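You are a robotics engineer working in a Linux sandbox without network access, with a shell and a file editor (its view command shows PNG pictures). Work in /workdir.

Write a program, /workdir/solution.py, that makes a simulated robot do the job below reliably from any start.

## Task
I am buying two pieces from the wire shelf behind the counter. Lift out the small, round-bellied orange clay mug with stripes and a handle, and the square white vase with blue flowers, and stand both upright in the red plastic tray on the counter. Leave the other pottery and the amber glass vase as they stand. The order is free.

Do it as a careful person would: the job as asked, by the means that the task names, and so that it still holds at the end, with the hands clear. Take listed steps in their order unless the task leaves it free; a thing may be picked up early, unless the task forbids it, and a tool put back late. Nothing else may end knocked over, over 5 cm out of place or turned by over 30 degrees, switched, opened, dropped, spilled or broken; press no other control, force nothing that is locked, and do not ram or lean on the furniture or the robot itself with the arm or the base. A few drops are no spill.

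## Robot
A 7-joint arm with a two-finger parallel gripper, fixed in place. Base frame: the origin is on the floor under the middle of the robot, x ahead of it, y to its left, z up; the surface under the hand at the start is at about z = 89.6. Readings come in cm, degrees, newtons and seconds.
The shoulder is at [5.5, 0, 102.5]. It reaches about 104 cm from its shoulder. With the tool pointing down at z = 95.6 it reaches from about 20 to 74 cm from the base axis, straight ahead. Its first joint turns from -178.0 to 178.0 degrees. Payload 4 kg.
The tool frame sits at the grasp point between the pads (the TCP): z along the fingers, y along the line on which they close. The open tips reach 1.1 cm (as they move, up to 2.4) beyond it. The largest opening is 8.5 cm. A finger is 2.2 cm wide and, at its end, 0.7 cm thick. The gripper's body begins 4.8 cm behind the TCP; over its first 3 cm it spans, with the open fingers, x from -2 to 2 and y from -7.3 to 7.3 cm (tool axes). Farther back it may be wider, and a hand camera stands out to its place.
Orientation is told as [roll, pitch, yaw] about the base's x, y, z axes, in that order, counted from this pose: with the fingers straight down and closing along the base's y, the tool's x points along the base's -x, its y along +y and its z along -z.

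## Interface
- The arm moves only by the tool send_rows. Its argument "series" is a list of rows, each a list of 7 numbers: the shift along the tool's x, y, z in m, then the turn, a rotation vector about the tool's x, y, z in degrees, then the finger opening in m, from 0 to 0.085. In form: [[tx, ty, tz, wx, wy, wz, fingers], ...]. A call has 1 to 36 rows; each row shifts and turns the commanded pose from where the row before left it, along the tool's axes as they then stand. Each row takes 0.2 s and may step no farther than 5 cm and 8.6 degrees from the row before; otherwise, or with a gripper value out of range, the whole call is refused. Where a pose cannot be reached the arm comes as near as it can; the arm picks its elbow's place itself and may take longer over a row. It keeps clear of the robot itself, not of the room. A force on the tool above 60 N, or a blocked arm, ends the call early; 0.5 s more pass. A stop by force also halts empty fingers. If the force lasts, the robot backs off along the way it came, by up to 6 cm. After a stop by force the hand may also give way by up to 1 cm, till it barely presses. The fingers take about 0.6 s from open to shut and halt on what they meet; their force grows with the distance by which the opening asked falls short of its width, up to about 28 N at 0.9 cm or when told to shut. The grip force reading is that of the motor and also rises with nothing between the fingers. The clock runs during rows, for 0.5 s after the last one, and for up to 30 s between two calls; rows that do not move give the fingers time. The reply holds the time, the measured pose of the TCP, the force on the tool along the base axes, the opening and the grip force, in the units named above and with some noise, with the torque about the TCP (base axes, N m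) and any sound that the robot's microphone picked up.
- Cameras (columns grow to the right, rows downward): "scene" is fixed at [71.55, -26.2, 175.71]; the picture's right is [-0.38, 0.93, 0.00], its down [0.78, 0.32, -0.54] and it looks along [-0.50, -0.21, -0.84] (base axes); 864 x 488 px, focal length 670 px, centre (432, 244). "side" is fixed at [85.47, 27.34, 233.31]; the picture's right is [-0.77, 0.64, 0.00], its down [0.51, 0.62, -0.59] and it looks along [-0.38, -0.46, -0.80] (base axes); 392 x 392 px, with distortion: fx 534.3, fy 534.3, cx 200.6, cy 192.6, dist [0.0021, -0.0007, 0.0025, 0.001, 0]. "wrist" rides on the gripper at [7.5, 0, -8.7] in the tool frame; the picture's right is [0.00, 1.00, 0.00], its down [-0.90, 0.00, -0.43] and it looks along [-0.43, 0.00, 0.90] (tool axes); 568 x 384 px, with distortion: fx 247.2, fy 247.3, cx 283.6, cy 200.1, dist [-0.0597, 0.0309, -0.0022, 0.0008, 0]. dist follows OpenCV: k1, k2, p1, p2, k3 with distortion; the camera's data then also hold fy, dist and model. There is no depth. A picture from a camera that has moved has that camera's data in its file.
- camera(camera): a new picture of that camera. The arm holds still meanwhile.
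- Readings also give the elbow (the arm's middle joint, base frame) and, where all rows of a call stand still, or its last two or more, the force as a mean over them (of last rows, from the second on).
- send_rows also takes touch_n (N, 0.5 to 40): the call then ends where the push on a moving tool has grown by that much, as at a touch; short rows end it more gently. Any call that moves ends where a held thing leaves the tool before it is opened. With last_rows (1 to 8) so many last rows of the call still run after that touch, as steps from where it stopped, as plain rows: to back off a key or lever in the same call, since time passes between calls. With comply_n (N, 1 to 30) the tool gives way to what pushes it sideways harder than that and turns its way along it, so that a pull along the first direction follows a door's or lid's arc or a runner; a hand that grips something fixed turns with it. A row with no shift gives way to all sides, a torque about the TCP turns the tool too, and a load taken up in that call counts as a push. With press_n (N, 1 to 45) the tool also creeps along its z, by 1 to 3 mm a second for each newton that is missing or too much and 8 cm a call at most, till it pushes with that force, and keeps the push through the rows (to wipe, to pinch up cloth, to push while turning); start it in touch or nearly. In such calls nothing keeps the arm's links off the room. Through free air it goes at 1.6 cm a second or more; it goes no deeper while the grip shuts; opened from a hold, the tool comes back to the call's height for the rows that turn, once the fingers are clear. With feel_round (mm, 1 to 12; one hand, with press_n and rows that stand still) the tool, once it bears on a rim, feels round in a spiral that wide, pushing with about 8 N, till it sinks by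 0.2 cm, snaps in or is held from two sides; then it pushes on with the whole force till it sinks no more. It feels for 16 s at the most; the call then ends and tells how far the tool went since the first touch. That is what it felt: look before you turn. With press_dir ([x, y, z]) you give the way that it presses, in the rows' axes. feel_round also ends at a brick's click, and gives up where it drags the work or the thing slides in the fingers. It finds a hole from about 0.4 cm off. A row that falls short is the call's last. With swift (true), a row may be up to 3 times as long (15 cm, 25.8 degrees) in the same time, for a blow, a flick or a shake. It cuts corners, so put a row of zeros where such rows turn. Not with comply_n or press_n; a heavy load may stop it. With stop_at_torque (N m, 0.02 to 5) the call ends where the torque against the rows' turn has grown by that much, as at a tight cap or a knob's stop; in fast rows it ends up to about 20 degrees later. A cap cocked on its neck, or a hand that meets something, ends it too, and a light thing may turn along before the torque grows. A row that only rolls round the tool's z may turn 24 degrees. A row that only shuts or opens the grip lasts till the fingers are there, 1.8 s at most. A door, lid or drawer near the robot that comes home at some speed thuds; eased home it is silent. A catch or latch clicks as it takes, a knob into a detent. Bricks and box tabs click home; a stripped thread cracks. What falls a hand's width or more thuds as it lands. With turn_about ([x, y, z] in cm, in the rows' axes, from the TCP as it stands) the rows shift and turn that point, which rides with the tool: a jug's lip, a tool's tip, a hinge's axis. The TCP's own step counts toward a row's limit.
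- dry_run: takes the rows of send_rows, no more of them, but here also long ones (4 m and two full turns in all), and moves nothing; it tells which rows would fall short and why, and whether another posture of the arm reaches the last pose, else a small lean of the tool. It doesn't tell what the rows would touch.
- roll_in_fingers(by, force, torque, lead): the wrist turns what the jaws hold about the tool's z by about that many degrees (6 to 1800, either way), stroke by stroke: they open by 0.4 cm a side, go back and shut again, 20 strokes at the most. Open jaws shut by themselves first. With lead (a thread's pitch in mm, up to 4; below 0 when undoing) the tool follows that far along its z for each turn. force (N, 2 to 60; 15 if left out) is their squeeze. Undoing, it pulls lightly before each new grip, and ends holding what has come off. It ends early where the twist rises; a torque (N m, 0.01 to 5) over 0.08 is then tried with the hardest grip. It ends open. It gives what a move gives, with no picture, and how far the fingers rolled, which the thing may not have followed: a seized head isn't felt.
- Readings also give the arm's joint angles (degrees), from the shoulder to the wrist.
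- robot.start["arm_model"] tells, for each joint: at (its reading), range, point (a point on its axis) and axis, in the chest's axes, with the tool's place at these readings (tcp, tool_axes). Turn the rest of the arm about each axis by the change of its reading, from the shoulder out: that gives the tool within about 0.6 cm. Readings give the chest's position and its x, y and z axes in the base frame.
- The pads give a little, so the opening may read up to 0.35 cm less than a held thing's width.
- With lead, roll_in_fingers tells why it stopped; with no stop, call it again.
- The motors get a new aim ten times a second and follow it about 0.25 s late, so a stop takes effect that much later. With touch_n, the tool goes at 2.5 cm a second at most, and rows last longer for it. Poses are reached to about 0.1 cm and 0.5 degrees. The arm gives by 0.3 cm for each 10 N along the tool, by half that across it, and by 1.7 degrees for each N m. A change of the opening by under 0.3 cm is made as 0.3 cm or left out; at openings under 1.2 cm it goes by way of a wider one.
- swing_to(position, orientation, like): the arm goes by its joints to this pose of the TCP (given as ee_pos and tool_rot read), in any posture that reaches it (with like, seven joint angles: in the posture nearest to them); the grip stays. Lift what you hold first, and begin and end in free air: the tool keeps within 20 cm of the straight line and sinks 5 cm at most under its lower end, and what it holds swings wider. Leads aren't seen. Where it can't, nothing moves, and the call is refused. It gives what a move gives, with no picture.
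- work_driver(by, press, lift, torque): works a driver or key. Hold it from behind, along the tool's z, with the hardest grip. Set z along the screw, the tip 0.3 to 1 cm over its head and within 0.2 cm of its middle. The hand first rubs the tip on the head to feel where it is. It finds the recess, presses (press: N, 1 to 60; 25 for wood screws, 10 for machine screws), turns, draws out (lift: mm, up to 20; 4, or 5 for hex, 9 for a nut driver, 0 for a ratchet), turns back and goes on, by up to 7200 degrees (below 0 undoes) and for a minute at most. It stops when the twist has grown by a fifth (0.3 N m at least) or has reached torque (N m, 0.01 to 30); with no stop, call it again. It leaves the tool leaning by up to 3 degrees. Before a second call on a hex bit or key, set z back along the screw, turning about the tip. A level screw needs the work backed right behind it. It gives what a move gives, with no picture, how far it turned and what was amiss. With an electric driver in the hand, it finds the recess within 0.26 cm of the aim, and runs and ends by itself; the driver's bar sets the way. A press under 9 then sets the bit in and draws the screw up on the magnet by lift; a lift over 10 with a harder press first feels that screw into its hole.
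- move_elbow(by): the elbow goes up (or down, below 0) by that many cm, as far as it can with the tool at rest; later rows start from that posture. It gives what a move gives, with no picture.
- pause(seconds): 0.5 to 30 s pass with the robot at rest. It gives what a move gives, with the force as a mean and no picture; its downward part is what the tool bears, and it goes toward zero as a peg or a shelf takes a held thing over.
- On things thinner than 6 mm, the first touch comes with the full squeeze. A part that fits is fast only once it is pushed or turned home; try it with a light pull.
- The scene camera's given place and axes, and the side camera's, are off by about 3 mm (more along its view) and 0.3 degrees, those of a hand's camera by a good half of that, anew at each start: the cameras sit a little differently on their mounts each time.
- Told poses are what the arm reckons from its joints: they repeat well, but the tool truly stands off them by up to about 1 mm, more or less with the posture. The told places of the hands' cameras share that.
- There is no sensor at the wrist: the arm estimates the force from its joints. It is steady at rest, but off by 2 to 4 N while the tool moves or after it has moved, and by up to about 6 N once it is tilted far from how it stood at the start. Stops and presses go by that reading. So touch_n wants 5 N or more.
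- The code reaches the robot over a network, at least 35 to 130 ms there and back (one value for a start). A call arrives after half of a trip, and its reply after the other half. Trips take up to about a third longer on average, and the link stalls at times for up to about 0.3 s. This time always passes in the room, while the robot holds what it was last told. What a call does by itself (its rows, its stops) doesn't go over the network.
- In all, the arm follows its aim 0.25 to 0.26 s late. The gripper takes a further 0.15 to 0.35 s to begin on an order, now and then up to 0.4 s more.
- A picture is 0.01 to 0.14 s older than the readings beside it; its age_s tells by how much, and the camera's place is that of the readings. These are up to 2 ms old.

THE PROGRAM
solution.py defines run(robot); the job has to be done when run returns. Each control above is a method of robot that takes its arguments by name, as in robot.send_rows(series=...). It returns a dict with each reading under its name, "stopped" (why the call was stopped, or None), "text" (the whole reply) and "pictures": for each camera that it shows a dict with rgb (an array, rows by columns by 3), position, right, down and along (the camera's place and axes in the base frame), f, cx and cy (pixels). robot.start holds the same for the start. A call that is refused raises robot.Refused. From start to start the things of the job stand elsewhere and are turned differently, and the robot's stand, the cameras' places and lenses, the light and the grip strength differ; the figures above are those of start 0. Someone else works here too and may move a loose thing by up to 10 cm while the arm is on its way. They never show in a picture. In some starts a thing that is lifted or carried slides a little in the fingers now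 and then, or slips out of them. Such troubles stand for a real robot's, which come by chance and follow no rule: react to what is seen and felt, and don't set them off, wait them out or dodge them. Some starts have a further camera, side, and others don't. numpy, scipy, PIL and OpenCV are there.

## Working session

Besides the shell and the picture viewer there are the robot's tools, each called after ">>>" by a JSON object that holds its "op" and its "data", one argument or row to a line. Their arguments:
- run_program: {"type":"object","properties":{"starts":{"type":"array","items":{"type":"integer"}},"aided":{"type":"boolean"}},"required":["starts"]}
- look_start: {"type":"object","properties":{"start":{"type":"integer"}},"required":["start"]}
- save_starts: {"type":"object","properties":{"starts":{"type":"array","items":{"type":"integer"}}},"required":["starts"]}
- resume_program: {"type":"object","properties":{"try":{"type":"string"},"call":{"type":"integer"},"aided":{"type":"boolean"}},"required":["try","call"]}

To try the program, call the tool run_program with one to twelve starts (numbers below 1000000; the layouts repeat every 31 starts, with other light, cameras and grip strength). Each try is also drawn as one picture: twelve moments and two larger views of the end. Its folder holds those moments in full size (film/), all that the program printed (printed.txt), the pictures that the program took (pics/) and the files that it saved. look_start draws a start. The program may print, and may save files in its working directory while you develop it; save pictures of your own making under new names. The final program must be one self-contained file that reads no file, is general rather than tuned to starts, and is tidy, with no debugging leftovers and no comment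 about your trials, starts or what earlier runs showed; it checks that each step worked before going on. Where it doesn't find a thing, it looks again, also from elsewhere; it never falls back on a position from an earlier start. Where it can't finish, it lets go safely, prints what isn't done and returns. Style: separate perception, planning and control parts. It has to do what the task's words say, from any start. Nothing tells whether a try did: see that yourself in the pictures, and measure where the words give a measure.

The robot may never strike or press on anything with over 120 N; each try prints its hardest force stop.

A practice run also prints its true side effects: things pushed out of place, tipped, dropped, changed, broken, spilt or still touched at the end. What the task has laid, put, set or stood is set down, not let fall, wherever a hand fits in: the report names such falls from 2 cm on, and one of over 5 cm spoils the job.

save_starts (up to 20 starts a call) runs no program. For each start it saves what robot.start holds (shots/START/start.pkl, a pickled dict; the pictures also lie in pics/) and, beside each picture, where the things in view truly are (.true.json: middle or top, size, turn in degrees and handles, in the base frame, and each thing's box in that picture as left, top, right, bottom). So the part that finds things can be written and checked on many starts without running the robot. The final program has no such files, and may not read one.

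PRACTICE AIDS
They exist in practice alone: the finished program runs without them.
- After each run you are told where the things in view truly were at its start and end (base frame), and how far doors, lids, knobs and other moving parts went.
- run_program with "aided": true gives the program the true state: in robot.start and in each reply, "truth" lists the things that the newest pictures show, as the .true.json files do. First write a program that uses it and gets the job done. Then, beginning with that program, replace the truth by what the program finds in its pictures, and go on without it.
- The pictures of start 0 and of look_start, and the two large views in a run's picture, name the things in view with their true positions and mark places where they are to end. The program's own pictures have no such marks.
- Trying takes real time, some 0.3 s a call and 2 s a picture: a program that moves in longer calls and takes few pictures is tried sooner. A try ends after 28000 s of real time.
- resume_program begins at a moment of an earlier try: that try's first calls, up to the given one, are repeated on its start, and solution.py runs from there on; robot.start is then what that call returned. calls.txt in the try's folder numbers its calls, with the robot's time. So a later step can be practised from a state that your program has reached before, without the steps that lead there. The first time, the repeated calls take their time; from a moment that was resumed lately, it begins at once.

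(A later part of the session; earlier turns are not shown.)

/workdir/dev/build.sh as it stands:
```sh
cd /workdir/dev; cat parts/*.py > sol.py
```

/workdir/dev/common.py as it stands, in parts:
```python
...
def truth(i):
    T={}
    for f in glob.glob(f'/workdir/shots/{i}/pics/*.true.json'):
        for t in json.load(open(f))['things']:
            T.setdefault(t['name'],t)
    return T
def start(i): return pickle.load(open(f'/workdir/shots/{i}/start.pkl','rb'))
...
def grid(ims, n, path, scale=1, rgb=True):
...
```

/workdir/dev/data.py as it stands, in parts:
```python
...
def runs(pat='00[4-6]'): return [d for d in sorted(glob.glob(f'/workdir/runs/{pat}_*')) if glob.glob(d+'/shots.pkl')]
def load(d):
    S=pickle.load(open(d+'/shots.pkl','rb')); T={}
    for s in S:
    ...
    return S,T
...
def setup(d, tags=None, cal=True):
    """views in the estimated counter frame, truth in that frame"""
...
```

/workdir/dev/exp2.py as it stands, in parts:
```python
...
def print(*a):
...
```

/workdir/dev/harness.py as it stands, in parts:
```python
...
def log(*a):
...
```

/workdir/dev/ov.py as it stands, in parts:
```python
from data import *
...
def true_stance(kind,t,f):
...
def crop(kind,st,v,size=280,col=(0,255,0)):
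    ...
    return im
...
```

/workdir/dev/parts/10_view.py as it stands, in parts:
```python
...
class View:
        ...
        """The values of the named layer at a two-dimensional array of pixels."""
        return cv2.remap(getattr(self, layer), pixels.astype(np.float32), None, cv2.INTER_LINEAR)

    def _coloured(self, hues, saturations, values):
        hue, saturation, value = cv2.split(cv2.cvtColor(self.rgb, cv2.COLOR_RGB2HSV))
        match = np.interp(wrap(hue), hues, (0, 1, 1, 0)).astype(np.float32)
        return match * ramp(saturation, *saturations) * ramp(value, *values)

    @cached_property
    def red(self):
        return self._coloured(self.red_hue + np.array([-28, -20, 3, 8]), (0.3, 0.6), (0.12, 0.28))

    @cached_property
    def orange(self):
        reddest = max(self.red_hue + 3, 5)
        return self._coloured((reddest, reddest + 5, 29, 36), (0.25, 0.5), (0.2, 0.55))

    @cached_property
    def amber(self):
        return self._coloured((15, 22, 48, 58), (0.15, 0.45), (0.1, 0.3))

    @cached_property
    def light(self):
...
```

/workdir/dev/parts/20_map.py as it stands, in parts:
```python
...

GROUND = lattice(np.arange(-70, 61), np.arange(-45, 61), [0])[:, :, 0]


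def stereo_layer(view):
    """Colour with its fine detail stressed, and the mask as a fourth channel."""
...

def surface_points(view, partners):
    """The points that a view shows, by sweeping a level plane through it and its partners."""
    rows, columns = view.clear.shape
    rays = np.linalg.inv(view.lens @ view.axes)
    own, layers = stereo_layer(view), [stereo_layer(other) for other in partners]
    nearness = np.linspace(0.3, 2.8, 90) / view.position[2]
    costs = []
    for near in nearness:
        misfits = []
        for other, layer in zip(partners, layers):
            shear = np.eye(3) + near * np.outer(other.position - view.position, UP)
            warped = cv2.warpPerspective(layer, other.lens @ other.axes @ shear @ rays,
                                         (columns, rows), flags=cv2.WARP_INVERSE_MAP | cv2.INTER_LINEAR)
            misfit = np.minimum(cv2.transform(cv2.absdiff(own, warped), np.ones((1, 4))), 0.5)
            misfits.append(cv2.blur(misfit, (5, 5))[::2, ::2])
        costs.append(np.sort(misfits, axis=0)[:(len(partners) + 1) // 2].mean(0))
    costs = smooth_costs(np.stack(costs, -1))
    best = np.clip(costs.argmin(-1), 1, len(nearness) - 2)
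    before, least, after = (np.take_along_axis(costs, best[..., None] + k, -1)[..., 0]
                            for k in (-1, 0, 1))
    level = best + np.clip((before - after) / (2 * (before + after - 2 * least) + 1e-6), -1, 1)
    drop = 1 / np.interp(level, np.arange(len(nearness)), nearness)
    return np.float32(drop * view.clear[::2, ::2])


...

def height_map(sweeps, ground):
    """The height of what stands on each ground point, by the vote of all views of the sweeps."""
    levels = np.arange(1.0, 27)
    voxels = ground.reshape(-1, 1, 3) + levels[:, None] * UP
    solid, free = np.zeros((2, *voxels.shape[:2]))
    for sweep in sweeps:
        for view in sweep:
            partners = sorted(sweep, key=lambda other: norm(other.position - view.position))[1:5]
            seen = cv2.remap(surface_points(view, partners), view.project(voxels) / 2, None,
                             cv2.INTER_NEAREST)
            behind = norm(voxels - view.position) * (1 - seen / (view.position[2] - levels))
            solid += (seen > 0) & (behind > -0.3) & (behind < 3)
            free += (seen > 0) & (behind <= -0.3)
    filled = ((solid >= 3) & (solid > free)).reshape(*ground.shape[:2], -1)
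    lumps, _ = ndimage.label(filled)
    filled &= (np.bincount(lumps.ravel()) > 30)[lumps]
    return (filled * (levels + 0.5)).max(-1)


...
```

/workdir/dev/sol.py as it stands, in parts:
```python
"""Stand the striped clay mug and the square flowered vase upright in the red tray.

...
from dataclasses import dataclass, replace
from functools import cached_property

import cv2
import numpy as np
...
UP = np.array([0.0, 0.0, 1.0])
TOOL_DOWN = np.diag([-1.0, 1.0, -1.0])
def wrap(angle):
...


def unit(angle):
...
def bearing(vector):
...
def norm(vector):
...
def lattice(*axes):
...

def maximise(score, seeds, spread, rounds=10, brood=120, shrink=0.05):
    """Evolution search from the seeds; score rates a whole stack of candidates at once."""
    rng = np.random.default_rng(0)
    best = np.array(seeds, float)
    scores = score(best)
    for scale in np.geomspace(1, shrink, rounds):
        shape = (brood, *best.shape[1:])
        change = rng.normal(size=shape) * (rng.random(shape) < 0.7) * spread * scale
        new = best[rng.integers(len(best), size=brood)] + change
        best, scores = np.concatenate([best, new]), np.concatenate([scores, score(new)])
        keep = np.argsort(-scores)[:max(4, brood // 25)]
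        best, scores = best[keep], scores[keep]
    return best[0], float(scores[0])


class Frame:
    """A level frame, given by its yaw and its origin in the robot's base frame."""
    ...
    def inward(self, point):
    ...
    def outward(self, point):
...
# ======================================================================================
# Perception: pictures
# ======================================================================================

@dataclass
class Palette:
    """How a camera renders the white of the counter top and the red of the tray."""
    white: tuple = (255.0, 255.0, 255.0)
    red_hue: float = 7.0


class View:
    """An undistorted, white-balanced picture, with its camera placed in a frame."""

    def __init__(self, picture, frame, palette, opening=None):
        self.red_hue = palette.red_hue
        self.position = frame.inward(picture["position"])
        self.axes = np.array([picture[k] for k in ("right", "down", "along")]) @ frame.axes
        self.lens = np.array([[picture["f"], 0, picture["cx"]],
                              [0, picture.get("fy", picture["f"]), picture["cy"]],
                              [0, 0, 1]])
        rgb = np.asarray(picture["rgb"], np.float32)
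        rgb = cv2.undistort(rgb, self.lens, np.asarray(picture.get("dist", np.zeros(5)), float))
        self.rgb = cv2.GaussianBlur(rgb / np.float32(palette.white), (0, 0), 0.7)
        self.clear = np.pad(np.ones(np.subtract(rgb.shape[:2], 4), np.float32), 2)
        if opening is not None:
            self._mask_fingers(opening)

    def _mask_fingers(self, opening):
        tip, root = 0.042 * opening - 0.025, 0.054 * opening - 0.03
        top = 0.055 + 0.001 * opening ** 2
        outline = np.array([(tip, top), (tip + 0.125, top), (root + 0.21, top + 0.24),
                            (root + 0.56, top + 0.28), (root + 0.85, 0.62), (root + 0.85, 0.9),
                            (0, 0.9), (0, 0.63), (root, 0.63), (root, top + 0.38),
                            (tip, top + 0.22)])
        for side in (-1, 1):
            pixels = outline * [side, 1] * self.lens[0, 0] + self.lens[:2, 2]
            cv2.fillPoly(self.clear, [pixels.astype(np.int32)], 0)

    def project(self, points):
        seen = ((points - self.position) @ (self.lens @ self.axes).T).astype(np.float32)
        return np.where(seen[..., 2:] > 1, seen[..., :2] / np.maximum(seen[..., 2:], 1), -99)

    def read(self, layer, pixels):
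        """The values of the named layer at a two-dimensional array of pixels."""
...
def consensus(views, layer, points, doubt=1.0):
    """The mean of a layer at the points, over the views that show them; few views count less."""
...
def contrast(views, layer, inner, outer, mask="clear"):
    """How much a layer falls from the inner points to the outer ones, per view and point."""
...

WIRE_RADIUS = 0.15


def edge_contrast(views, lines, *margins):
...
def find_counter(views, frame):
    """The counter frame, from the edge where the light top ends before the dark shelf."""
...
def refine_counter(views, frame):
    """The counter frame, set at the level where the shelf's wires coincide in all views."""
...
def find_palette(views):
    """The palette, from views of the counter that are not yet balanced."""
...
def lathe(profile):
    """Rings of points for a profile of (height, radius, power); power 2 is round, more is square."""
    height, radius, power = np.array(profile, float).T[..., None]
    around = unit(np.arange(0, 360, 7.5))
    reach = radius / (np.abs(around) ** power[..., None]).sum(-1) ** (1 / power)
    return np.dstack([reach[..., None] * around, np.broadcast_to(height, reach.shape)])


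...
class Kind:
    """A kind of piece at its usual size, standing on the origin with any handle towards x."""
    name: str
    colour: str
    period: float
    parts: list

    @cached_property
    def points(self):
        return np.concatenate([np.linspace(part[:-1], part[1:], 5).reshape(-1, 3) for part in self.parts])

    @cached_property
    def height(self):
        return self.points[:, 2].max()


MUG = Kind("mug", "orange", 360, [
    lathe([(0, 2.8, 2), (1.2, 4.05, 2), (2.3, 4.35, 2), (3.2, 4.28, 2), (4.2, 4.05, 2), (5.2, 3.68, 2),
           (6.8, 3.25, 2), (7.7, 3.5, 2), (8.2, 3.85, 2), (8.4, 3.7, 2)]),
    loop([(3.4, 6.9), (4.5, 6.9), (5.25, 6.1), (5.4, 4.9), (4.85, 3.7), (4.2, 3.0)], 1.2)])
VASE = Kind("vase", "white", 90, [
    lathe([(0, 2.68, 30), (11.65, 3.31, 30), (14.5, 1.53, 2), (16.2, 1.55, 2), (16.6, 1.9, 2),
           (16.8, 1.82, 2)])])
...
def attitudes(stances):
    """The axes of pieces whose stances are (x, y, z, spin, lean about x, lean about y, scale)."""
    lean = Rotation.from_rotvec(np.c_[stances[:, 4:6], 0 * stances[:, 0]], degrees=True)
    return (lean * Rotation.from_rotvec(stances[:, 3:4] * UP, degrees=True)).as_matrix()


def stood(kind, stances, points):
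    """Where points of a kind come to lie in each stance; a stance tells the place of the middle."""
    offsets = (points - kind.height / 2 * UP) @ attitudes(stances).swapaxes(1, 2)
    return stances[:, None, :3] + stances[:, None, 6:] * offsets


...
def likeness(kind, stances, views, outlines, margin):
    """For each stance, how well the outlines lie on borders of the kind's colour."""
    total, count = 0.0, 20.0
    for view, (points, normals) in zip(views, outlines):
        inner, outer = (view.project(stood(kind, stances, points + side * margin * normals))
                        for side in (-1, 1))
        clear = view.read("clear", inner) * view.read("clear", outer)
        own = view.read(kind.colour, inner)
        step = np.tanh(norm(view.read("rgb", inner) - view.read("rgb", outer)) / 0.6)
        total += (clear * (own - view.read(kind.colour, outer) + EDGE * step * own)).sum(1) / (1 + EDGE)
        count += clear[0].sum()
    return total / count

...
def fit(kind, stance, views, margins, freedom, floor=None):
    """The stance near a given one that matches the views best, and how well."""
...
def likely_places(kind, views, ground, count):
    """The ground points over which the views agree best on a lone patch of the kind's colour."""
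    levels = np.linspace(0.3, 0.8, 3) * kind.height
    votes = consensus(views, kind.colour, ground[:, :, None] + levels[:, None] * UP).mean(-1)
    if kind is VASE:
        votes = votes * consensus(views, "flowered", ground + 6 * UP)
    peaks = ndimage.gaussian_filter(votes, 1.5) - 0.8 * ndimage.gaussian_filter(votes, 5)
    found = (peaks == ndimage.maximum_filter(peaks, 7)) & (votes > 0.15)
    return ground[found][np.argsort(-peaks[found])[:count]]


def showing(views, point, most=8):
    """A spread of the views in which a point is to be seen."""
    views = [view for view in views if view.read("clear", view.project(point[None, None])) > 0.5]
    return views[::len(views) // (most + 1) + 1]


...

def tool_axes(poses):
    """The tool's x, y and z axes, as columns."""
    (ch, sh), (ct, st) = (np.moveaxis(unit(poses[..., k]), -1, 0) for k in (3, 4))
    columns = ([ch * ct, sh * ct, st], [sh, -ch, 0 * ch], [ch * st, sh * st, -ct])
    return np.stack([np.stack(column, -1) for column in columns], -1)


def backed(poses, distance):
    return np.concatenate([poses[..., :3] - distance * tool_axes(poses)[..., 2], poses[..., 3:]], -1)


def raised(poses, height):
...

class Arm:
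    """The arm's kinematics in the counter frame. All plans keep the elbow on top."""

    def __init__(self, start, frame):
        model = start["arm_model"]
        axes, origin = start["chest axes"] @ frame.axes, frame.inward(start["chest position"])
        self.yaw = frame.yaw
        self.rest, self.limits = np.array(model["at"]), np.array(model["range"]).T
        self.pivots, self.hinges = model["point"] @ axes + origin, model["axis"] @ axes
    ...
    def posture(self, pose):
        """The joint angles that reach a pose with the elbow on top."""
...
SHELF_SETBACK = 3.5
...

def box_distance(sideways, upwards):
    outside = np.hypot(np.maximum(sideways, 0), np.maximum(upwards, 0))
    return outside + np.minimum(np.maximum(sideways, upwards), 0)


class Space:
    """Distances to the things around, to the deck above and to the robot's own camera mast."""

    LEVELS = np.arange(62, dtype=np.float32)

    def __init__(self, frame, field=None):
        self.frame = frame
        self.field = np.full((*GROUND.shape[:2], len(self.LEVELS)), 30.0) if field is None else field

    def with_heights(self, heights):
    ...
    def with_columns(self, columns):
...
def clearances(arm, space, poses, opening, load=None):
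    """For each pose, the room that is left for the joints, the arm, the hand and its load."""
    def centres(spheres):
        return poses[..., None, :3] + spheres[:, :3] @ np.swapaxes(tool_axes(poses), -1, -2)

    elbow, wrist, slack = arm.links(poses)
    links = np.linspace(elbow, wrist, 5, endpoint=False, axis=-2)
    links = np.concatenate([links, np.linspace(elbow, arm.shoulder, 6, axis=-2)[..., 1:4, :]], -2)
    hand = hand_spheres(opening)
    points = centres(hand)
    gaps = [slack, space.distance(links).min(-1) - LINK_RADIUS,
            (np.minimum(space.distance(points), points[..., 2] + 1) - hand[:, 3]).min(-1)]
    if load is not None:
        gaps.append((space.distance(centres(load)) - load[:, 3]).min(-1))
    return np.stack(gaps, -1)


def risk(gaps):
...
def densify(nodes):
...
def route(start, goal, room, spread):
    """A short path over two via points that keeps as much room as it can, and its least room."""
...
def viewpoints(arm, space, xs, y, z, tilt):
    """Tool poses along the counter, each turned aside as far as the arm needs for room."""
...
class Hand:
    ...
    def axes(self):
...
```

View /workdir/dev/v/a.png

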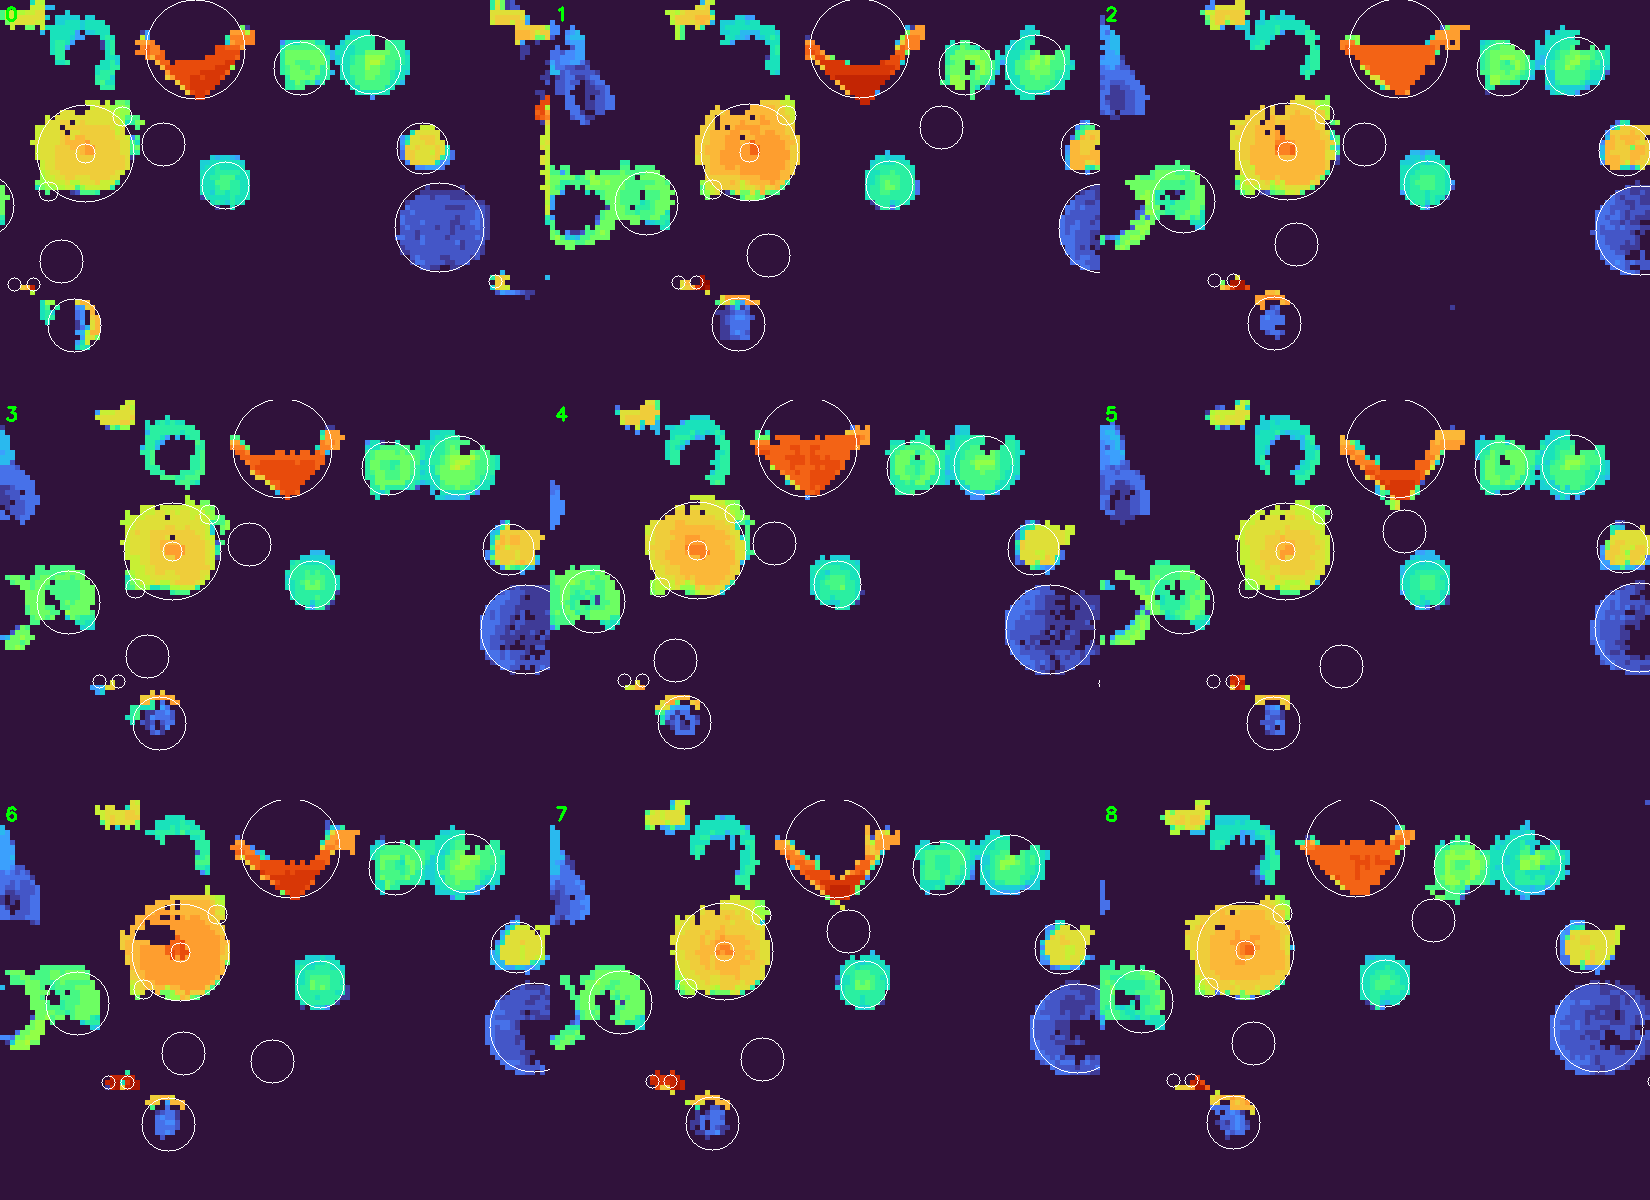

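```bash
cd /workdir/dev; python - <<'E'
s=open('parts/20_map.py').read()
a=s.index('def height_map')
s=s[:a].replace('surface_points','drops').replace('"""The points that a view shows, by sweeping a level plane through it and its partners."""','"""How far below the camera each second pixel lies, by sweeping a level plane through the views."""')+'''def stereo_votes(sweep):
    """For each level over each ground point: how many views see it as solid, and how many as free."""
    voxels = GROUND.reshape(-1, 1, 3) + MAP_LEVELS[:, None] * UP
    votes = np.zeros((2, *voxels.shape[:2]))
    for view in sweep if len(sweep) > 2 else []:
        partners = sorted(sweep, key=lambda other: norm(other.position - view.position))[1:5]
        drop = cv2.remap(drops(view, partners), view.project(voxels) / 2, None, cv2.INTER_NEAREST)
        behind = norm(voxels - view.position) * (1 - drop / (view.position[2] - MAP_LEVELS))
        votes += (drop > 0) & np.array([(behind > -0.3) & (behind < 3), behind <= -0.3])
    return votes.reshape(2, *GROUND.shape[:2], -1)


def height_map(votes):
    """The height of what stands on each ground point."""
    solid, free = votes
    filled = (solid >= 3) & (solid > free)
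    lumps, _ = ndimage.label(filled)
    filled &= (np.bincount(lumps.ravel()) > 30)[lumps]
    return (filled * (MAP_LEVELS + 0.5)).max(-1)


def erased(heights, distance, top):
    """The height map without a thing and its fringe, given each ground point's distance from it."""
    low = heights < top + 3
    others = ndimage.binary_closing(heights > 0) & ~(low & (distance < 1.2))
    others = ndimage.binary_opening(others, iterations=2)
    return np.where(low & (distance < 4) & ~others, 0, heights)


def find_posts(views, heights):
    """The places of the shelf's front posts: tall spots of the map, set by their inner edges."""
    def edge(places, side):
        line = np.pad(places, ((0, 0), (0, 1)))[:, None] + np.arange(4, 28)[:, None] * UP
        total = 0.0
        for view in views:
            out = np.pad(unit(bearing(line - view.position) - 90 * side), ((0, 0), (0, 0), (0, 1)))
            total += contrast([view], "dark", line + (POST_RADIUS - 0.3) * out,
                              line + (POST_RADIUS + 0.3) * out)[0].mean(1)
        return total

    tall = (heights > 21) & (np.abs(GROUND[..., 1] - 4) <= 3)
    posts = []
    for (run,) in ndimage.find_objects(ndimage.label(ndimage.binary_closing(tall.any(1), iterations=2))[0]):
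        xs = GROUND[run, 0, 0]
        nearest, side = xs[np.abs(xs).argmin()], -np.sign(xs.mean())
        places = lattice(nearest - side * np.arange(0, 4, 0.2), np.arange(3, 5.1, 0.2)).reshape(-1, 2)
        post = places[edge(places, side).argmax()]
        posts += [post - (side * shift, 0) for shift in (0, 2, 4)]
    return posts


'''
s=s.replace("[0])[:, :, 0]\n","[0])[:, :, 0]\nMAP_LEVELS = np.arange(1.0, 27)\nPOST_RADIUS = 1.4\n",1)
open('parts/20_map.py','w').write(s)
E
sh build.sh
cat > t_post.py <<'E'
from t_coarse import *
for d in runs('01[01]'):
    V,T,f,tf,u=setup(d)
    P=find_posts([v for v in V if v.tag!='deep'],np.load(d+'/H0.npy')); print(d[-7:],[(tf.inward(f.outward(np.r_[p,0]))[:2]+[u,0]).round(1).tolist() for p in P[::3]])
E
python t_post.py
cat > t_held.py <<'E'
from t_coarse import *
E={};ims=[]
for d in runs('00[5-7]'):
    if not any(d.endswith('t%d'%n) for n in (9,12,14,15,16,35,47,3,7)): continue
    V,T,f,tf,u=setup(d); held=None
    for v in V:
        w=v.tag.split(' ',1)
        if w[0] not in('shut','lift','carry') or len(w)<2 or w[1] not in v.truth: continue
        name=w[1]; kind=MUG if name==MUGN else VASE; t=v.truth[name]; st=true_stance(kind,t,f); st[6]=T[name]['size'][2]/kind.height
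        p=f.inward(v.state['ee_pos']); R=f.axes.T@Rotation.from_euler('xyz',v.state['tool_rot'],degrees=True).as_matrix()@TOOL_DOWN; h=bearing(R[:,1])
        if w[0]=='shut': held=((st[:3]-p)@R,st[3]-h,st[6])
        guess=np.r_[p+R@held[0],held[1]+h,0,0,held[2]]
        s,m=fit(kind,guess,[v],(.8,.35,.15),[.7,.7,1.5,5,8,8,0])
        low=stood(kind,s[None],kind.points)[0,:,2].min(); tl=t['foot_top_z'][0]-f.origin[2]
        if w[0]=='shut': b=low-tl
        else:
            slid=guess[2]-st[2]
            if v.state['grasp_force']>10:
                E.setdefault(kind.name,[]).append((low-b-tl,norm(s[4:6])-t['tilt'],m))
                if abs(low-b-tl)>.5 or slid>.5: print(d[-11:],v.tag[:12],'slid %.1f err %.1f tilt %d est %d m %.2f'%(slid,low-b-tl,t['tilt'],norm(s[4:6]),m)); ims.append(crop(kind,s,v))
for k,e in E.items(): print(k,len(e),np.mean(e,0).round(2),np.std(e,0).round(2),np.min(e,0).round(2))
grid(ims[::max(1,len(ims)//18)][:18],6,'v/a.png')
E
python t_held.py | tail -50
```

```text
_start0 [[-37.6, 3.0]]
start19 [[-37.7, 3.1]]
start13 [[-38.0, 2.8]]
start14 [[-37.3, 2.7]]
start15 [[-37.4, 2.5]]
_start2 [[-37.4, 2.9]]
_start3 [[-38.0, 2.8]]
start36 [[-37.7, 2.8]]
_start7 [[-37.7, 2.6]]
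_start8 [[-37.7, 3.4]]
006_start14 carry square slid 0.0 err 2.1 tilt 1 est 5 m 0.39
006_start14 carry square slid -0.0 err 1.9 tilt 1 est 3 m 0.49
006_start14 carry square slid 0.0 err 1.5 tilt 1 est 3 m 0.45
006_start15 carry square slid 0.1 err -1.4 tilt 0 est 11 m 0.41
006_start16 carry stripe slid -0.0 err -0.5 tilt 0 est 13 m 0.48
006_start35 lift square  slid 1.8 err -0.1 tilt 0 est 0 m 0.53
006_start35 carry square slid 1.8 err -0.4 tilt 0 est 11 m 0.52
006_start35 carry square slid 2.0 err -0.0 tilt 2 est 4 m 0.50
006_start35 carry square slid -0.1 err 1.3 tilt 0 est 3 m 0.38
006_start47 lift square  slid 1.9 err 0.3 tilt 1 est 6 m 0.43
006_start47 carry square slid 2.0 err 0.2 tilt 0 est 13 m 0.47
006_start47 carry square slid 2.0 err 0.3 tilt 0 est 5 m 0.48
007_start12 lift striped slid 0.0 err -0.8 tilt 1 est 4 m 0.25
007_start12 carry stripe slid 0.6 err 0.7 tilt 8 est 1 m 0.41
007_start12 carry stripe slid 0.6 err 0.9 tilt 8 est 4 m 0.39
007_start12 carry stripe slid 0.6 err 0.7 tilt 8 est 7 m 0.54
007_start12 carry square slid -0.0 err 3.9 tilt 1 est 7 m 0.19
007_start12 carry square slid 0.1 err 4.3 tilt 1 est 6 m 0.34
007_start12 carry square slid 0.1 err 4.3 tilt 1 est 13 m 0.23
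007_start12 carry square slid 0.1 err 1.2 tilt 1 est 11 m 0.19
007_start14 lift striped slid 0.0 err 0.6 tilt 0 est 2 m 0.41
007_start14 carry stripe slid 0.1 err 1.0 tilt 1 est 1 m 0.41
007_start14 carry stripe slid 0.1 err 0.9 tilt 1 est 2 m 0.44
007_start14 carry stripe slid 0.1 err 0.7 tilt 1 est 5 m 0.45
007_start14 carry stripe slid 0.3 err 0.9 tilt 3 est 4 m 0.40
007_start14 lift square  slid 0.0 err -2.6 tilt 0 est 21 m 0.19
007_start14 carry square slid -0.0 err 0.7 tilt 0 est 22 m 0.19
007_start14 carry square slid 0.0 err 1.2 tilt 0 est 10 m 0.21
007_start14 carry square slid 0.0 err -2.2 tilt 0 est 3 m 0.25
007_start14 carry square slid 0.0 err -2.1 tilt 0 est 11 m 0.28
007_start15 carry square slid -0.3 err 0.7 tilt 2 est 26 m 0.18
007_start15 lift square  slid -0.0 err 5.8 tilt 0 est 4 m 0.20
007_start15 carry square slid -0.0 err 4.8 tilt 1 est 12 m 0.15
007_start15 carry square slid 0.1 err 0.6 tilt 0 est 15 m 0.26
007_start15 carry square slid 0.1 err 0.8 tilt 0 est 8 m 0.25
007_start15 carry square slid 0.1 err 0.7 tilt 0 est 9 m 0.26
007_start16 lift square  slid -0.0 err 4.6 tilt 0 est 12 m 0.17
007_start16 carry square slid -0.0 err 3.9 tilt 0 est 9 m 0.22
007_start16 carry square slid -0.0 err 5.1 tilt 0 est 20 m 0.14
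007_start16 carry square slid -0.0 err 3.4 tilt 0 est 5 m 0.25
007_start16 carry square slid 0.1 err 4.1 tilt 0 est 2 m 0.26
007_start16 carry square slid 0.0 err 4.2 tilt 0 est 12 m 0.22
007_start35 carry square slid 0.1 err 1.5 tilt 0 est 14 m 0.14
007_start47 lift square  slid 0.0 err 4.0 tilt 0 est 4 m 0.25
007_start47 carry square slid -0.0 err 0.8 tilt 0 est 3 m 0.14
007_start47 carry square slid -0.1 err 4.4 tilt 1 est 15 m 0.18
007_start47 carry square slid 0.0 err 4.4 tilt 1 est 12 m 0.22
007_start47 carry square slid 0.0 err 4.8 tilt 1 est 9 m 0.21
mug 92 [0.06 3.47 0.46] [0.43 4.29 0.06] [-1.9  -6.51  0.25]
vase 114 [0.85 7.93 0.36] [1.71 5.22 0.13] [-2.56  0.21  0.13]
```

View /workdir/dev/v/a.png

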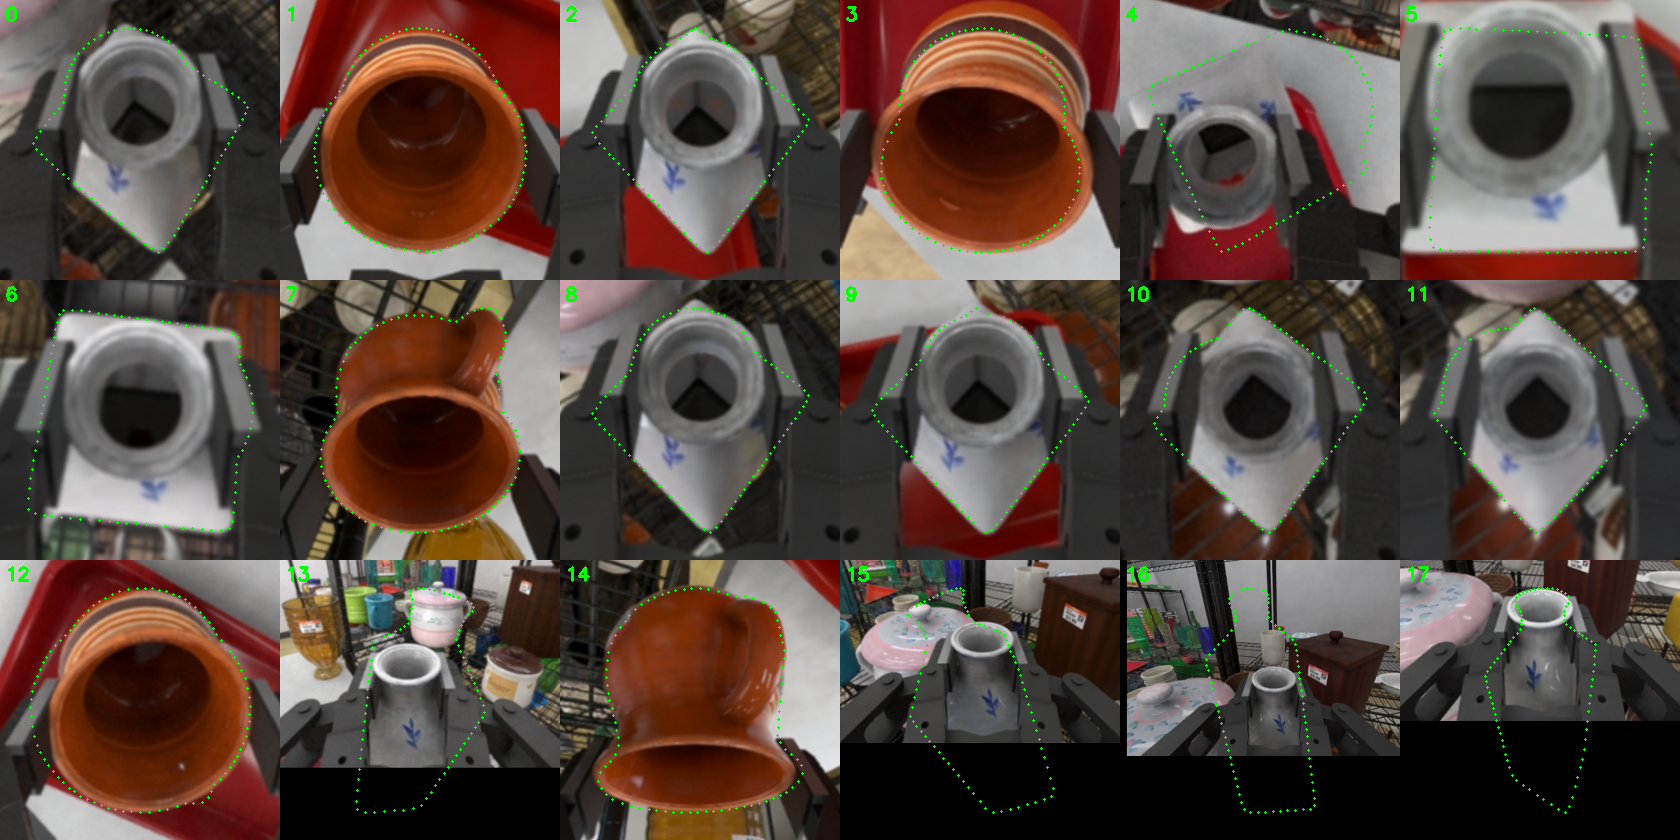

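```bash
cd /workdir/dev; sed -i 's/np.arange(3, 5.1, 0.2)/np.arange(2.6, 4.5, 0.2)/' parts/20_map.py; python - <<'E'
s=open('parts/10_view.py').read()
s=s.replace('''    @cached_property
    def bare(self):''','''    @cached_property
    def detail(self):
        tone = np.log(self.rgb.mean(-1) + 0.1)
        return np.tanh(5 * (cv2.GaussianBlur(tone, (0, 0), 1) - cv2.GaussianBlur(tone, (0, 0), 5)))

    @cached_property
    def bare(self):''')
open('parts/10_view.py','w').write(s)
E
sh build.sh
cat > t_held.py <<'E'
from t_coarse import *
def skin(kind,stance,view):
    pts=np.concatenate([np.linspace(a,b,int(norm(a-b).max()/.12)+1,endpoint=False).reshape(-1,3) for a,b in zip(kind.parts[0][:-1],kind.parts[0][1:])]+[kind.parts[0][-1]*[k,k,1] for k in 1-np.array([0,.12,.24])/kind.parts[0][-1,0,0]])
    world=stood(kind,stance[None],pts)[0]
    px=view.project(world[None]); depth=norm(world-view.position)
    _,cell=np.unique(px[0]//14,axis=0,return_inverse=True); cell=cell.ravel()
    keep=(depth<ndimage.minimum(depth,cell,cell)+1.2)&(view.read('clear',px)[0]>.99)
    return world[keep][::max(1,keep.sum()//900)]
E={};ims=[]
for d in runs('00[5-7]'):
    if not any(d.endswith('t%d'%n) for n in (9,12,14,15,16,35,47,3,7)): continue
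    V,T,f,tf,u=setup(d); held=None
    for v in V:
        w=v.tag.split(' ',1)
        if w[0] not in('shut','lift','carry') or len(w)<2 or w[1] not in v.truth: continue
        name=w[1]; kind=MUG if name==MUGN else VASE; t=v.truth[name]; st=true_stance(kind,t,f); st[6]=T[name]['size'][2]/kind.height
        if '/007' in d and kind is VASE: continue
        p=f.inward(v.state['ee_pos']); R=f.axes.T@Rotation.from_euler('xyz',v.state['tool_rot'],degrees=True).as_matrix()@TOOL_DOWN
        tl=t['foot_top_z'][0]-f.origin[2]
        if w[0]=='shut':
            P=skin(kind,st,v); ref=v.read('detail',v.project(P[None]))[0]; ref-=ref.mean(); ref/=norm(ref); P=(P-p)@R; B=(stood(kind,st[None],kind.points)[0]-p)@R; continue
        mv=lambda S,P: p+(P@Rotation.from_rotvec(S[:,2:]*[0,1,0],degrees=True).as_matrix().swapaxes(1,2)+(S[:,[0,0,1]]*[1,0,1])[:,None])@R.T
        def score(S):
            x=v.read('detail',v.project(mv(S,P))); x=x-x.mean(1,keepdims=True); return x@ref/(norm(x)+1e-6)-(S[:,2]/100)**2
        dn=-R[2]; seeds=np.outer(np.arange(0,3,.1),[dn[0],dn[2],0])
        s,m=maximise(score,seeds,np.array([.4,.4,8]),rounds=10,brood=80)
        low=mv(s[None],B)[0,:,2].min(); slid=mv(0*s[None],B)[0,:,2].min()-tl
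        if v.state['grasp_force']>10:
                E.setdefault(kind.name,[]).append((low-tl,abs(s[2])-t['tilt'],m))
                if abs(low-tl)>.3 or slid>.5: print(d[-11:],v.tag[:12],'slid %.1f err %.1f tilt %d est %d m %.2f'%(slid,low-tl,t['tilt'],s[2],m))
for k,e in E.items(): print(k,len(e),np.mean(e,0).round(2),np.std(e,0).round(2),np.min(e,0).round(2))
E
python t_held.py | tail -30
```

```text
005_start12 carry square slid 2.6 err 1.8 tilt 0 est 0 m 0.26
005_start14 lift striped slid 2.1 err -0.1 tilt 0 est 0 m 0.73
005_start14 carry stripe slid 2.2 err -0.1 tilt 1 est 0 m 0.57
005_start14 carry stripe slid 0.7 err 0.2 tilt 3 est 0 m 0.62
005_start14 carry stripe slid 0.7 err 0.2 tilt 3 est 0 m 0.61
005_start14 lift square  slid 2.6 err 2.2 tilt 0 est 12 m 0.20
005_start15 carry stripe slid 3.2 err 0.0 tilt 17 est -2 m 0.10
005_start15 lift striped slid 1.1 err 1.1 tilt 12 est 0 m 0.95
005_start15 carry stripe slid 1.1 err 1.0 tilt 11 est 0 m 0.83
005_start15 carry stripe slid 1.3 err 0.8 tilt 12 est 0 m 0.64
005_start15 carry stripe slid 1.6 err 0.9 tilt 13 est 0 m 0.52
005_start16 carry stripe slid 2.8 err 0.7 tilt 0 est 2 m 0.10
006_start14 lift striped slid 1.7 err 0.1 tilt 0 est 0 m 0.74
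006_start14 carry stripe slid 1.9 err 0.2 tilt 2 est 0 m 0.59
006_start14 carry stripe slid 2.0 err 0.7 tilt 3 est -1 m 0.50
006_start14 carry stripe slid 2.0 err 0.8 tilt 2 est 1 m 0.48
006_start14 carry stripe slid 1.9 err 0.9 tilt 2 est 1 m 0.50
006_start35 lift square  slid 1.8 err 0.1 tilt 0 est 0 m 0.81
006_start35 carry square slid 1.9 err -0.0 tilt 0 est 0 m 0.78
006_start35 carry square slid 2.2 err -0.8 tilt 2 est 2 m 0.55
006_start47 lift square  slid 1.8 err -0.3 tilt 1 est 0 m 0.84
006_start47 carry square slid 2.0 err -0.1 tilt 0 est 0 m 0.79
006_start47 carry square slid 1.9 err -0.2 tilt 0 est 0 m 0.82
007_start12 carry stripe slid 0.8 err 0.3 tilt 3 est 0 m 0.62
007_start12 carry stripe slid 1.4 err 0.1 tilt 8 est 3 m 0.30
007_start12 carry stripe slid 1.4 err 0.4 tilt 8 est 2 m 0.29
007_start12 carry stripe slid 1.4 err 0.1 tilt 8 est 2 m 0.34
007_start14 carry stripe slid 0.7 err 0.2 tilt 3 est -3 m 0.54
mug 92 [ 0.12 -1.02  0.77] [0.25 2.92 0.18] [ -0.11 -14.29   0.1 ]
vase 75 [0.04 0.26 0.87] [0.36 1.5  0.13] [-0.81 -0.96  0.2 ]
```

```bash
cd /workdir/dev; cat > parts/30_pieces.py <<'E'
# ======================================================================================
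# Perception: the pieces
# ======================================================================================

GOOD_MATCH = 0.3


def lathe(profile):
    """Rings of points for a profile of (height, radius, power); power 2 is round, more is square."""
    height, radius, power = np.array(profile, float).T[..., None]
    around = unit(np.arange(0, 360, 7.5))
    reach = radius / (np.abs(around) ** power[..., None]).sum(-1) ** (1 / power)
    return np.dstack([reach[..., None] * around, np.broadcast_to(height, reach.shape)])


def handle(line, thickness):
    """Balls of points along a line of (radius, height)."""
    ball = lathe([(np.sin(a), np.cos(a), 2) for a in np.linspace(-1.5, 1.5, 7)])[:, ::4]
    return np.array([ball.reshape(-1, 3) * thickness / 2 + (r, 0, z) for r, z in line])


@dataclass(eq=False)
class Kind:
    """A kind of piece at its usual size, standing on the origin with any handle towards x."""
    name: str
    colour: str    # the layer of a View that shows it
    period: float  # the spin after which it looks the same
    parts: list    # its surface
    spheres: list  # its bulk, as (x, y, z, radius)

    @cached_property
    def points(self):
        return np.concatenate([np.linspace(part[:-1], part[1:], 5).reshape(-1, 3) for part in self.parts])

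    @cached_property
    def height(self):
        return self.points[:, 2].max()


MUG = Kind("striped mug", "orange", 360,
           [lathe([(0, 2.8, 2), (1.2, 4.05, 2), (2.3, 4.35, 2), (3.2, 4.28, 2), (4.2, 4.05, 2),
                   (5.2, 3.68, 2), (6.8, 3.25, 2), (7.7, 3.5, 2), (8.2, 3.85, 2), (8.4, 3.7, 2)]),
            handle([(3.4, 6.9), (4.5, 6.9), (5.25, 6.1), (5.4, 4.9), (4.85, 3.7), (4.2, 3.0)], 1.2)],
           [(0, 0, 3, 4.35), (0, 0, 7, 3.9), (4.9, 0, 5, 1.1)])
VASE = Kind("flowered vase", "white", 90,
            [lathe([(0, 2.68, 30), (11.65, 3.31, 30), (14.5, 1.53, 2), (16.2, 1.55, 2), (16.6, 1.9, 2),
                    (16.8, 1.82, 2)])],
            [(0, 0, 7, 3.3), (0, 0, 15, 2)] + [(a * half, b * half, z, 1.7) for a in (-1, 1)
                                               for b in (-1, 1) for half, z in ((1.6, 2), (2, 10.5))])
GLASS = Kind("amber vase", "amber", 1,
             [lathe([(0, 2.9, 2), (1.5, 1.2, 2), (3, 2, 2), (6, 4.2, 2), (10, 5.0, 2), (18, 5.4, 2)])],
             [(0, 0, 14, 5.9)])


def attitudes(stances):
    """The axes of pieces whose stances are (x, y, z, spin, lean about x, lean about y, scale)."""
    lean = Rotation.from_rotvec(np.pad(stances[:, 4:6], ((0, 0), (0, 1))), degrees=True)
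    return (lean * Rotation.from_rotvec(stances[:, 3:4] * UP, degrees=True)).as_matrix()


def stood(kind, stances, points):
    """Where points of a kind come to lie in each stance; a stance tells the place of the middle."""
    offsets = (points - kind.height / 2 * UP) @ attitudes(stances).swapaxes(1, 2)
    return stances[:, None, :3] + stances[:, None, 6:] * offsets


@dataclass
class Piece:
    kind: Kind
    stance: np.ndarray
    match: float = 0.0

    def placed(self, points):
        return stood(self.kind, self.stance[None], np.array(points, float))[0]

    @property
    def middle(self):
        return self.stance[:3]

    @property
    def scale(self):
        return self.stance[6]

    @property
    def lean(self):
        return norm(self.stance[4:6])

    @cached_property
    def axes(self):
        return attitudes(self.stance[None])[0]

    @cached_property
    def points(self):
        return self.placed(self.kind.points)

    @cached_property
    def spheres(self):
        spheres = np.array(self.kind.spheres, float)
        return np.c_[self.placed(spheres[:, :3]), spheres[:, 3] * self.scale]

    @property
    def columns(self):
        top = self.points[:, 2].max() + 0.5
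        return [(x, y, radius, min(z + radius + 1, top)) for x, y, z, radius in self.spheres]

    def distance(self, points):
        """How far points lie from the piece, seen from above."""
        return (norm(points[..., None, :2] - self.spheres[:, :2]) - self.spheres[:, 3]).min(-1)


def outline(piece, view, count=60):
    """Points of the piece's kind on its outline in a view, and their outward normals."""
    eye = (view.position - piece.middle) @ piece.axes / piece.scale
    axes = Rotation.align_vectors([UP], [-eye])[0].as_matrix()
    eye = eye + piece.kind.height / 2 * UP
    seen = (piece.kind.points - eye) @ axes.T
    zoom = 140 / np.abs(seen[:, :2] / seen[:, 2:]).max()
    canvas = np.zeros((300, 300), np.uint8)
    for part in piece.kind.parts:
        part = (part - eye) @ axes.T
        part = np.int32(16 * (part[..., :2] / part[..., 2:] * zoom + 150))
        for slab in np.concatenate([part[:-1], part[1:]], 1):
            cv2.fillConvexPoly(canvas, cv2.convexHull(slab), 1, shift=4)
    line = max(cv2.findContours(canvas, cv2.RETR_EXTERNAL, cv2.CHAIN_APPROX_NONE)[0], key=len)[:, 0]
    picks = np.arange(count) * len(line) // count
    line, along = (ndimage.gaussian_filter1d((line - 150) / zoom, 3, 0, order, mode="wrap")[picks]
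                   for order in (0, 1))
    depth = seen[cdist(line, seen[:, :2] / seen[:, 2:]).argmin(1), 2:]
    normals = np.c_[-along[:, 1], along[:, 0]] / norm(along)[:, None]
    return eye + np.c_[line * depth, depth] @ axes, normals @ axes[:2]


def likeness(kind, stances, views, outlines, margin):
    """For each stance, how well the outlines lie on borders of the kind's colour."""
    total, count = 0.0, 10.0
    for view, (points, normals) in zip(views, outlines):
        both = np.r_[points - margin * normals, points + margin * normals]
        inner, outer = np.split(view.project(stood(kind, stances, both)), 2, axis=1)
        clear = view.read("clear", inner) * view.read("clear", outer)
        own = view.read(kind.colour, inner)
        step = np.tanh(norm(view.read("rgb", inner) - view.read("rgb", outer)) / 0.6)
        total += (clear * (own - view.read(kind.colour, outer) + 2 * step * own)).sum(1) / 3
        count += 0.7 * clear.sum(1) + 0.3 * len(points)
    return total / count


def fit(piece, views, margins, freedom, floor=None):
    """The piece in the nearby stance that matches the views best; given a floor, it rests on it."""
    def settle(stances):
        stances = np.c_[stances[:, :6], np.clip(stances[:, 6], 0.88, 1.14)]
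        if floor is not None:
            stances[:, 2] += floor - stood(kind, stances, shell)[..., 2].min(1)
        return stances

    kind = piece.kind
    shell = np.concatenate([part[:, ::6].reshape(-1, 3) for part in kind.parts])
    for margin in margins:
        outlines = [outline(piece, view) for view in views]
        stance, match = maximise(lambda stances: likeness(kind, settle(stances), views, outlines, margin),
                                 [piece.stance], margin * np.array(freedom), rounds=8, brood=60, shrink=0.1)
        piece = Piece(kind, settle(stance[None])[0], match)
    return piece


def best_spin(piece, views):
    def merit(turned):
        outlines = [outline(turned, view) for view in views]
        return likeness(piece.kind, turned.stance[None], views, outlines, 0.4)[0]

    turns = np.outer(np.arange(0, piece.kind.period, 12), np.eye(7)[3])
    return max((Piece(piece.kind, piece.stance + turn) for turn in turns), key=merit)


def likely_places(kind, views, region):
    """The ground points over which the views agree best on a lone patch of the kind's colour."""
    levels = np.linspace(0.3, 0.8, 3) * kind.height
    votes = consensus(views, kind.colour, GROUND[:, :, None] + levels[:, None] * UP).mean(-1)
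    if kind is VASE:
        votes = votes * consensus(views, "flowered", GROUND + 6 * UP)
    peaks = ndimage.gaussian_filter(votes, 1.5) - 0.8 * ndimage.gaussian_filter(votes, 5)
    found = (peaks == ndimage.maximum_filter(peaks, 7)) & (votes > 0.1) & region
    return GROUND[found][np.argsort(-peaks[found])[:8]]


def showing(views, point, most=8):
    """A spread of the views in which a point is to be seen."""
    views = [view for view in views if view.read("clear", view.project(point[None, None])) > 0.5]
    return [views[i] for i in np.linspace(0, len(views) - 1, min(most, len(views))).round().astype(int)]


def find_standing(kind, views, region, tray):
    """The upright piece of this kind that matches best in a region of the ground, or None."""
    found = []
    for place in likely_places(kind, views, region):
        piece = Piece(kind, np.r_[place + kind.height / 2 * UP, 0, 0, 0, 1])
        near = showing(views, piece.middle)
        if near:
            found.append(fit(piece, near, (1.5, 0.7), [1.5, 1.5, 0, 0, 0, 0, 0], tray.floor(place)))
    piece = max(found, key=lambda piece: piece.match, default=None)
    near = piece and showing(views, piece.middle)
    if not near:
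        return None
    return fit(best_spin(piece, near), near, (0.5, 0.2), [1, 1, 0, 15, 0, 0, 0.05], tray.floor(piece.middle))


class Snapshot:
    """How the surface of a piece looks to the wrist camera as the fingers shut on it."""

    def __init__(self, piece, view, pose):
        rings = piece.kind.parts[0]
        walls = [np.linspace(a, b, int(norm(a - b).max() / 0.12) + 1, endpoint=False)
                 for a, b in zip(rings[:-1], rings[1:])]
        lip = [rings[-1] * [k, k, 1] for k in 1 - np.array([0, 0.12, 0.24]) / rings[-1, 0, 0]]
        points = piece.placed(np.concatenate([*walls, lip]).reshape(-1, 3))
        pixels, depth = view.project(points[None]), norm(points - view.position)
        cells = np.unique(pixels[0] // 14, axis=0, return_inverse=True)[1].ravel()
        shown = (depth < ndimage.minimum(depth, cells, cells) + 1.2) & (view.read("clear", pixels)[0] > 0.99)
        points = points[shown][::1 + shown.sum() // 1200]
        look = view.read("detail", view.project(points[None]))[0]
        self.look = (look - look.mean()) / norm(look - look.mean())
        self.points = to_tool(pose, points)

    def slide(self, view, pose):
        """The piece's shift along the tool's x and z and its turn about y since then, and the match."""
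        def merit(slides):
            look = view.read("detail", view.project(from_tool(pose, slid(self.points, slides))))
            look = look - look.mean(1, keepdims=True)
            return look @ self.look / (norm(look) + 1e-6) - (slides[:, 2] / 100) ** 2

        sinking = np.outer(np.arange(0, 3, 0.1), np.r_[-tool_axes(pose)[2, ::2], 0])
        return maximise(merit, sinking, np.array([0.4, 0.4, 8]), brood=80)


def slid(points, slides):
    turns = Rotation.from_rotvec(slides[:, 2:] * [0, 1, 0], degrees=True).as_matrix()
    return points @ turns.swapaxes(1, 2) + np.insert(slides[:, None, :2], 1, 0, axis=2)


E
cat > parts/50_plan.py <<'E'
# ======================================================================================
# Planning: grips and carries
# ======================================================================================

STANDOFF = 6.0
LOW_LIFT = 2.3
RIM_CLEARANCE = 1.1


@dataclass
class Hold:
    """A place on a piece's axis where the fingers can take it."""
    height: float
    depth: float    # how far the TCP goes beyond that place
    width: float
    opening: float  # of the fingers, as they come and go
    slants: tuple   # the least and greatest angle between the tool and the piece's axis


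RIM = Hold(8.0, 0.6, 7.5, 8.5, (0, 65))
LIP = Hold(16.55, -0.2, 3.55, 6.0, (0, 65))
FLANKS = Hold(9.5, 0.0, 6.3, 8.5, (50, 75))


@dataclass
class Load:
    """A piece in the fingers: its surface points and its spheres, in the tool frame."""
    kind: Kind
    hold: Hold
    slant: float  # the tool's tilt at which the piece is upright
    middle: np.ndarray
    points: np.ndarray
    spheres: np.ndarray

    @classmethod
    def of(cls, piece, hold, pose):
        axis = piece.axes[:, 2] @ tool_axes(pose)
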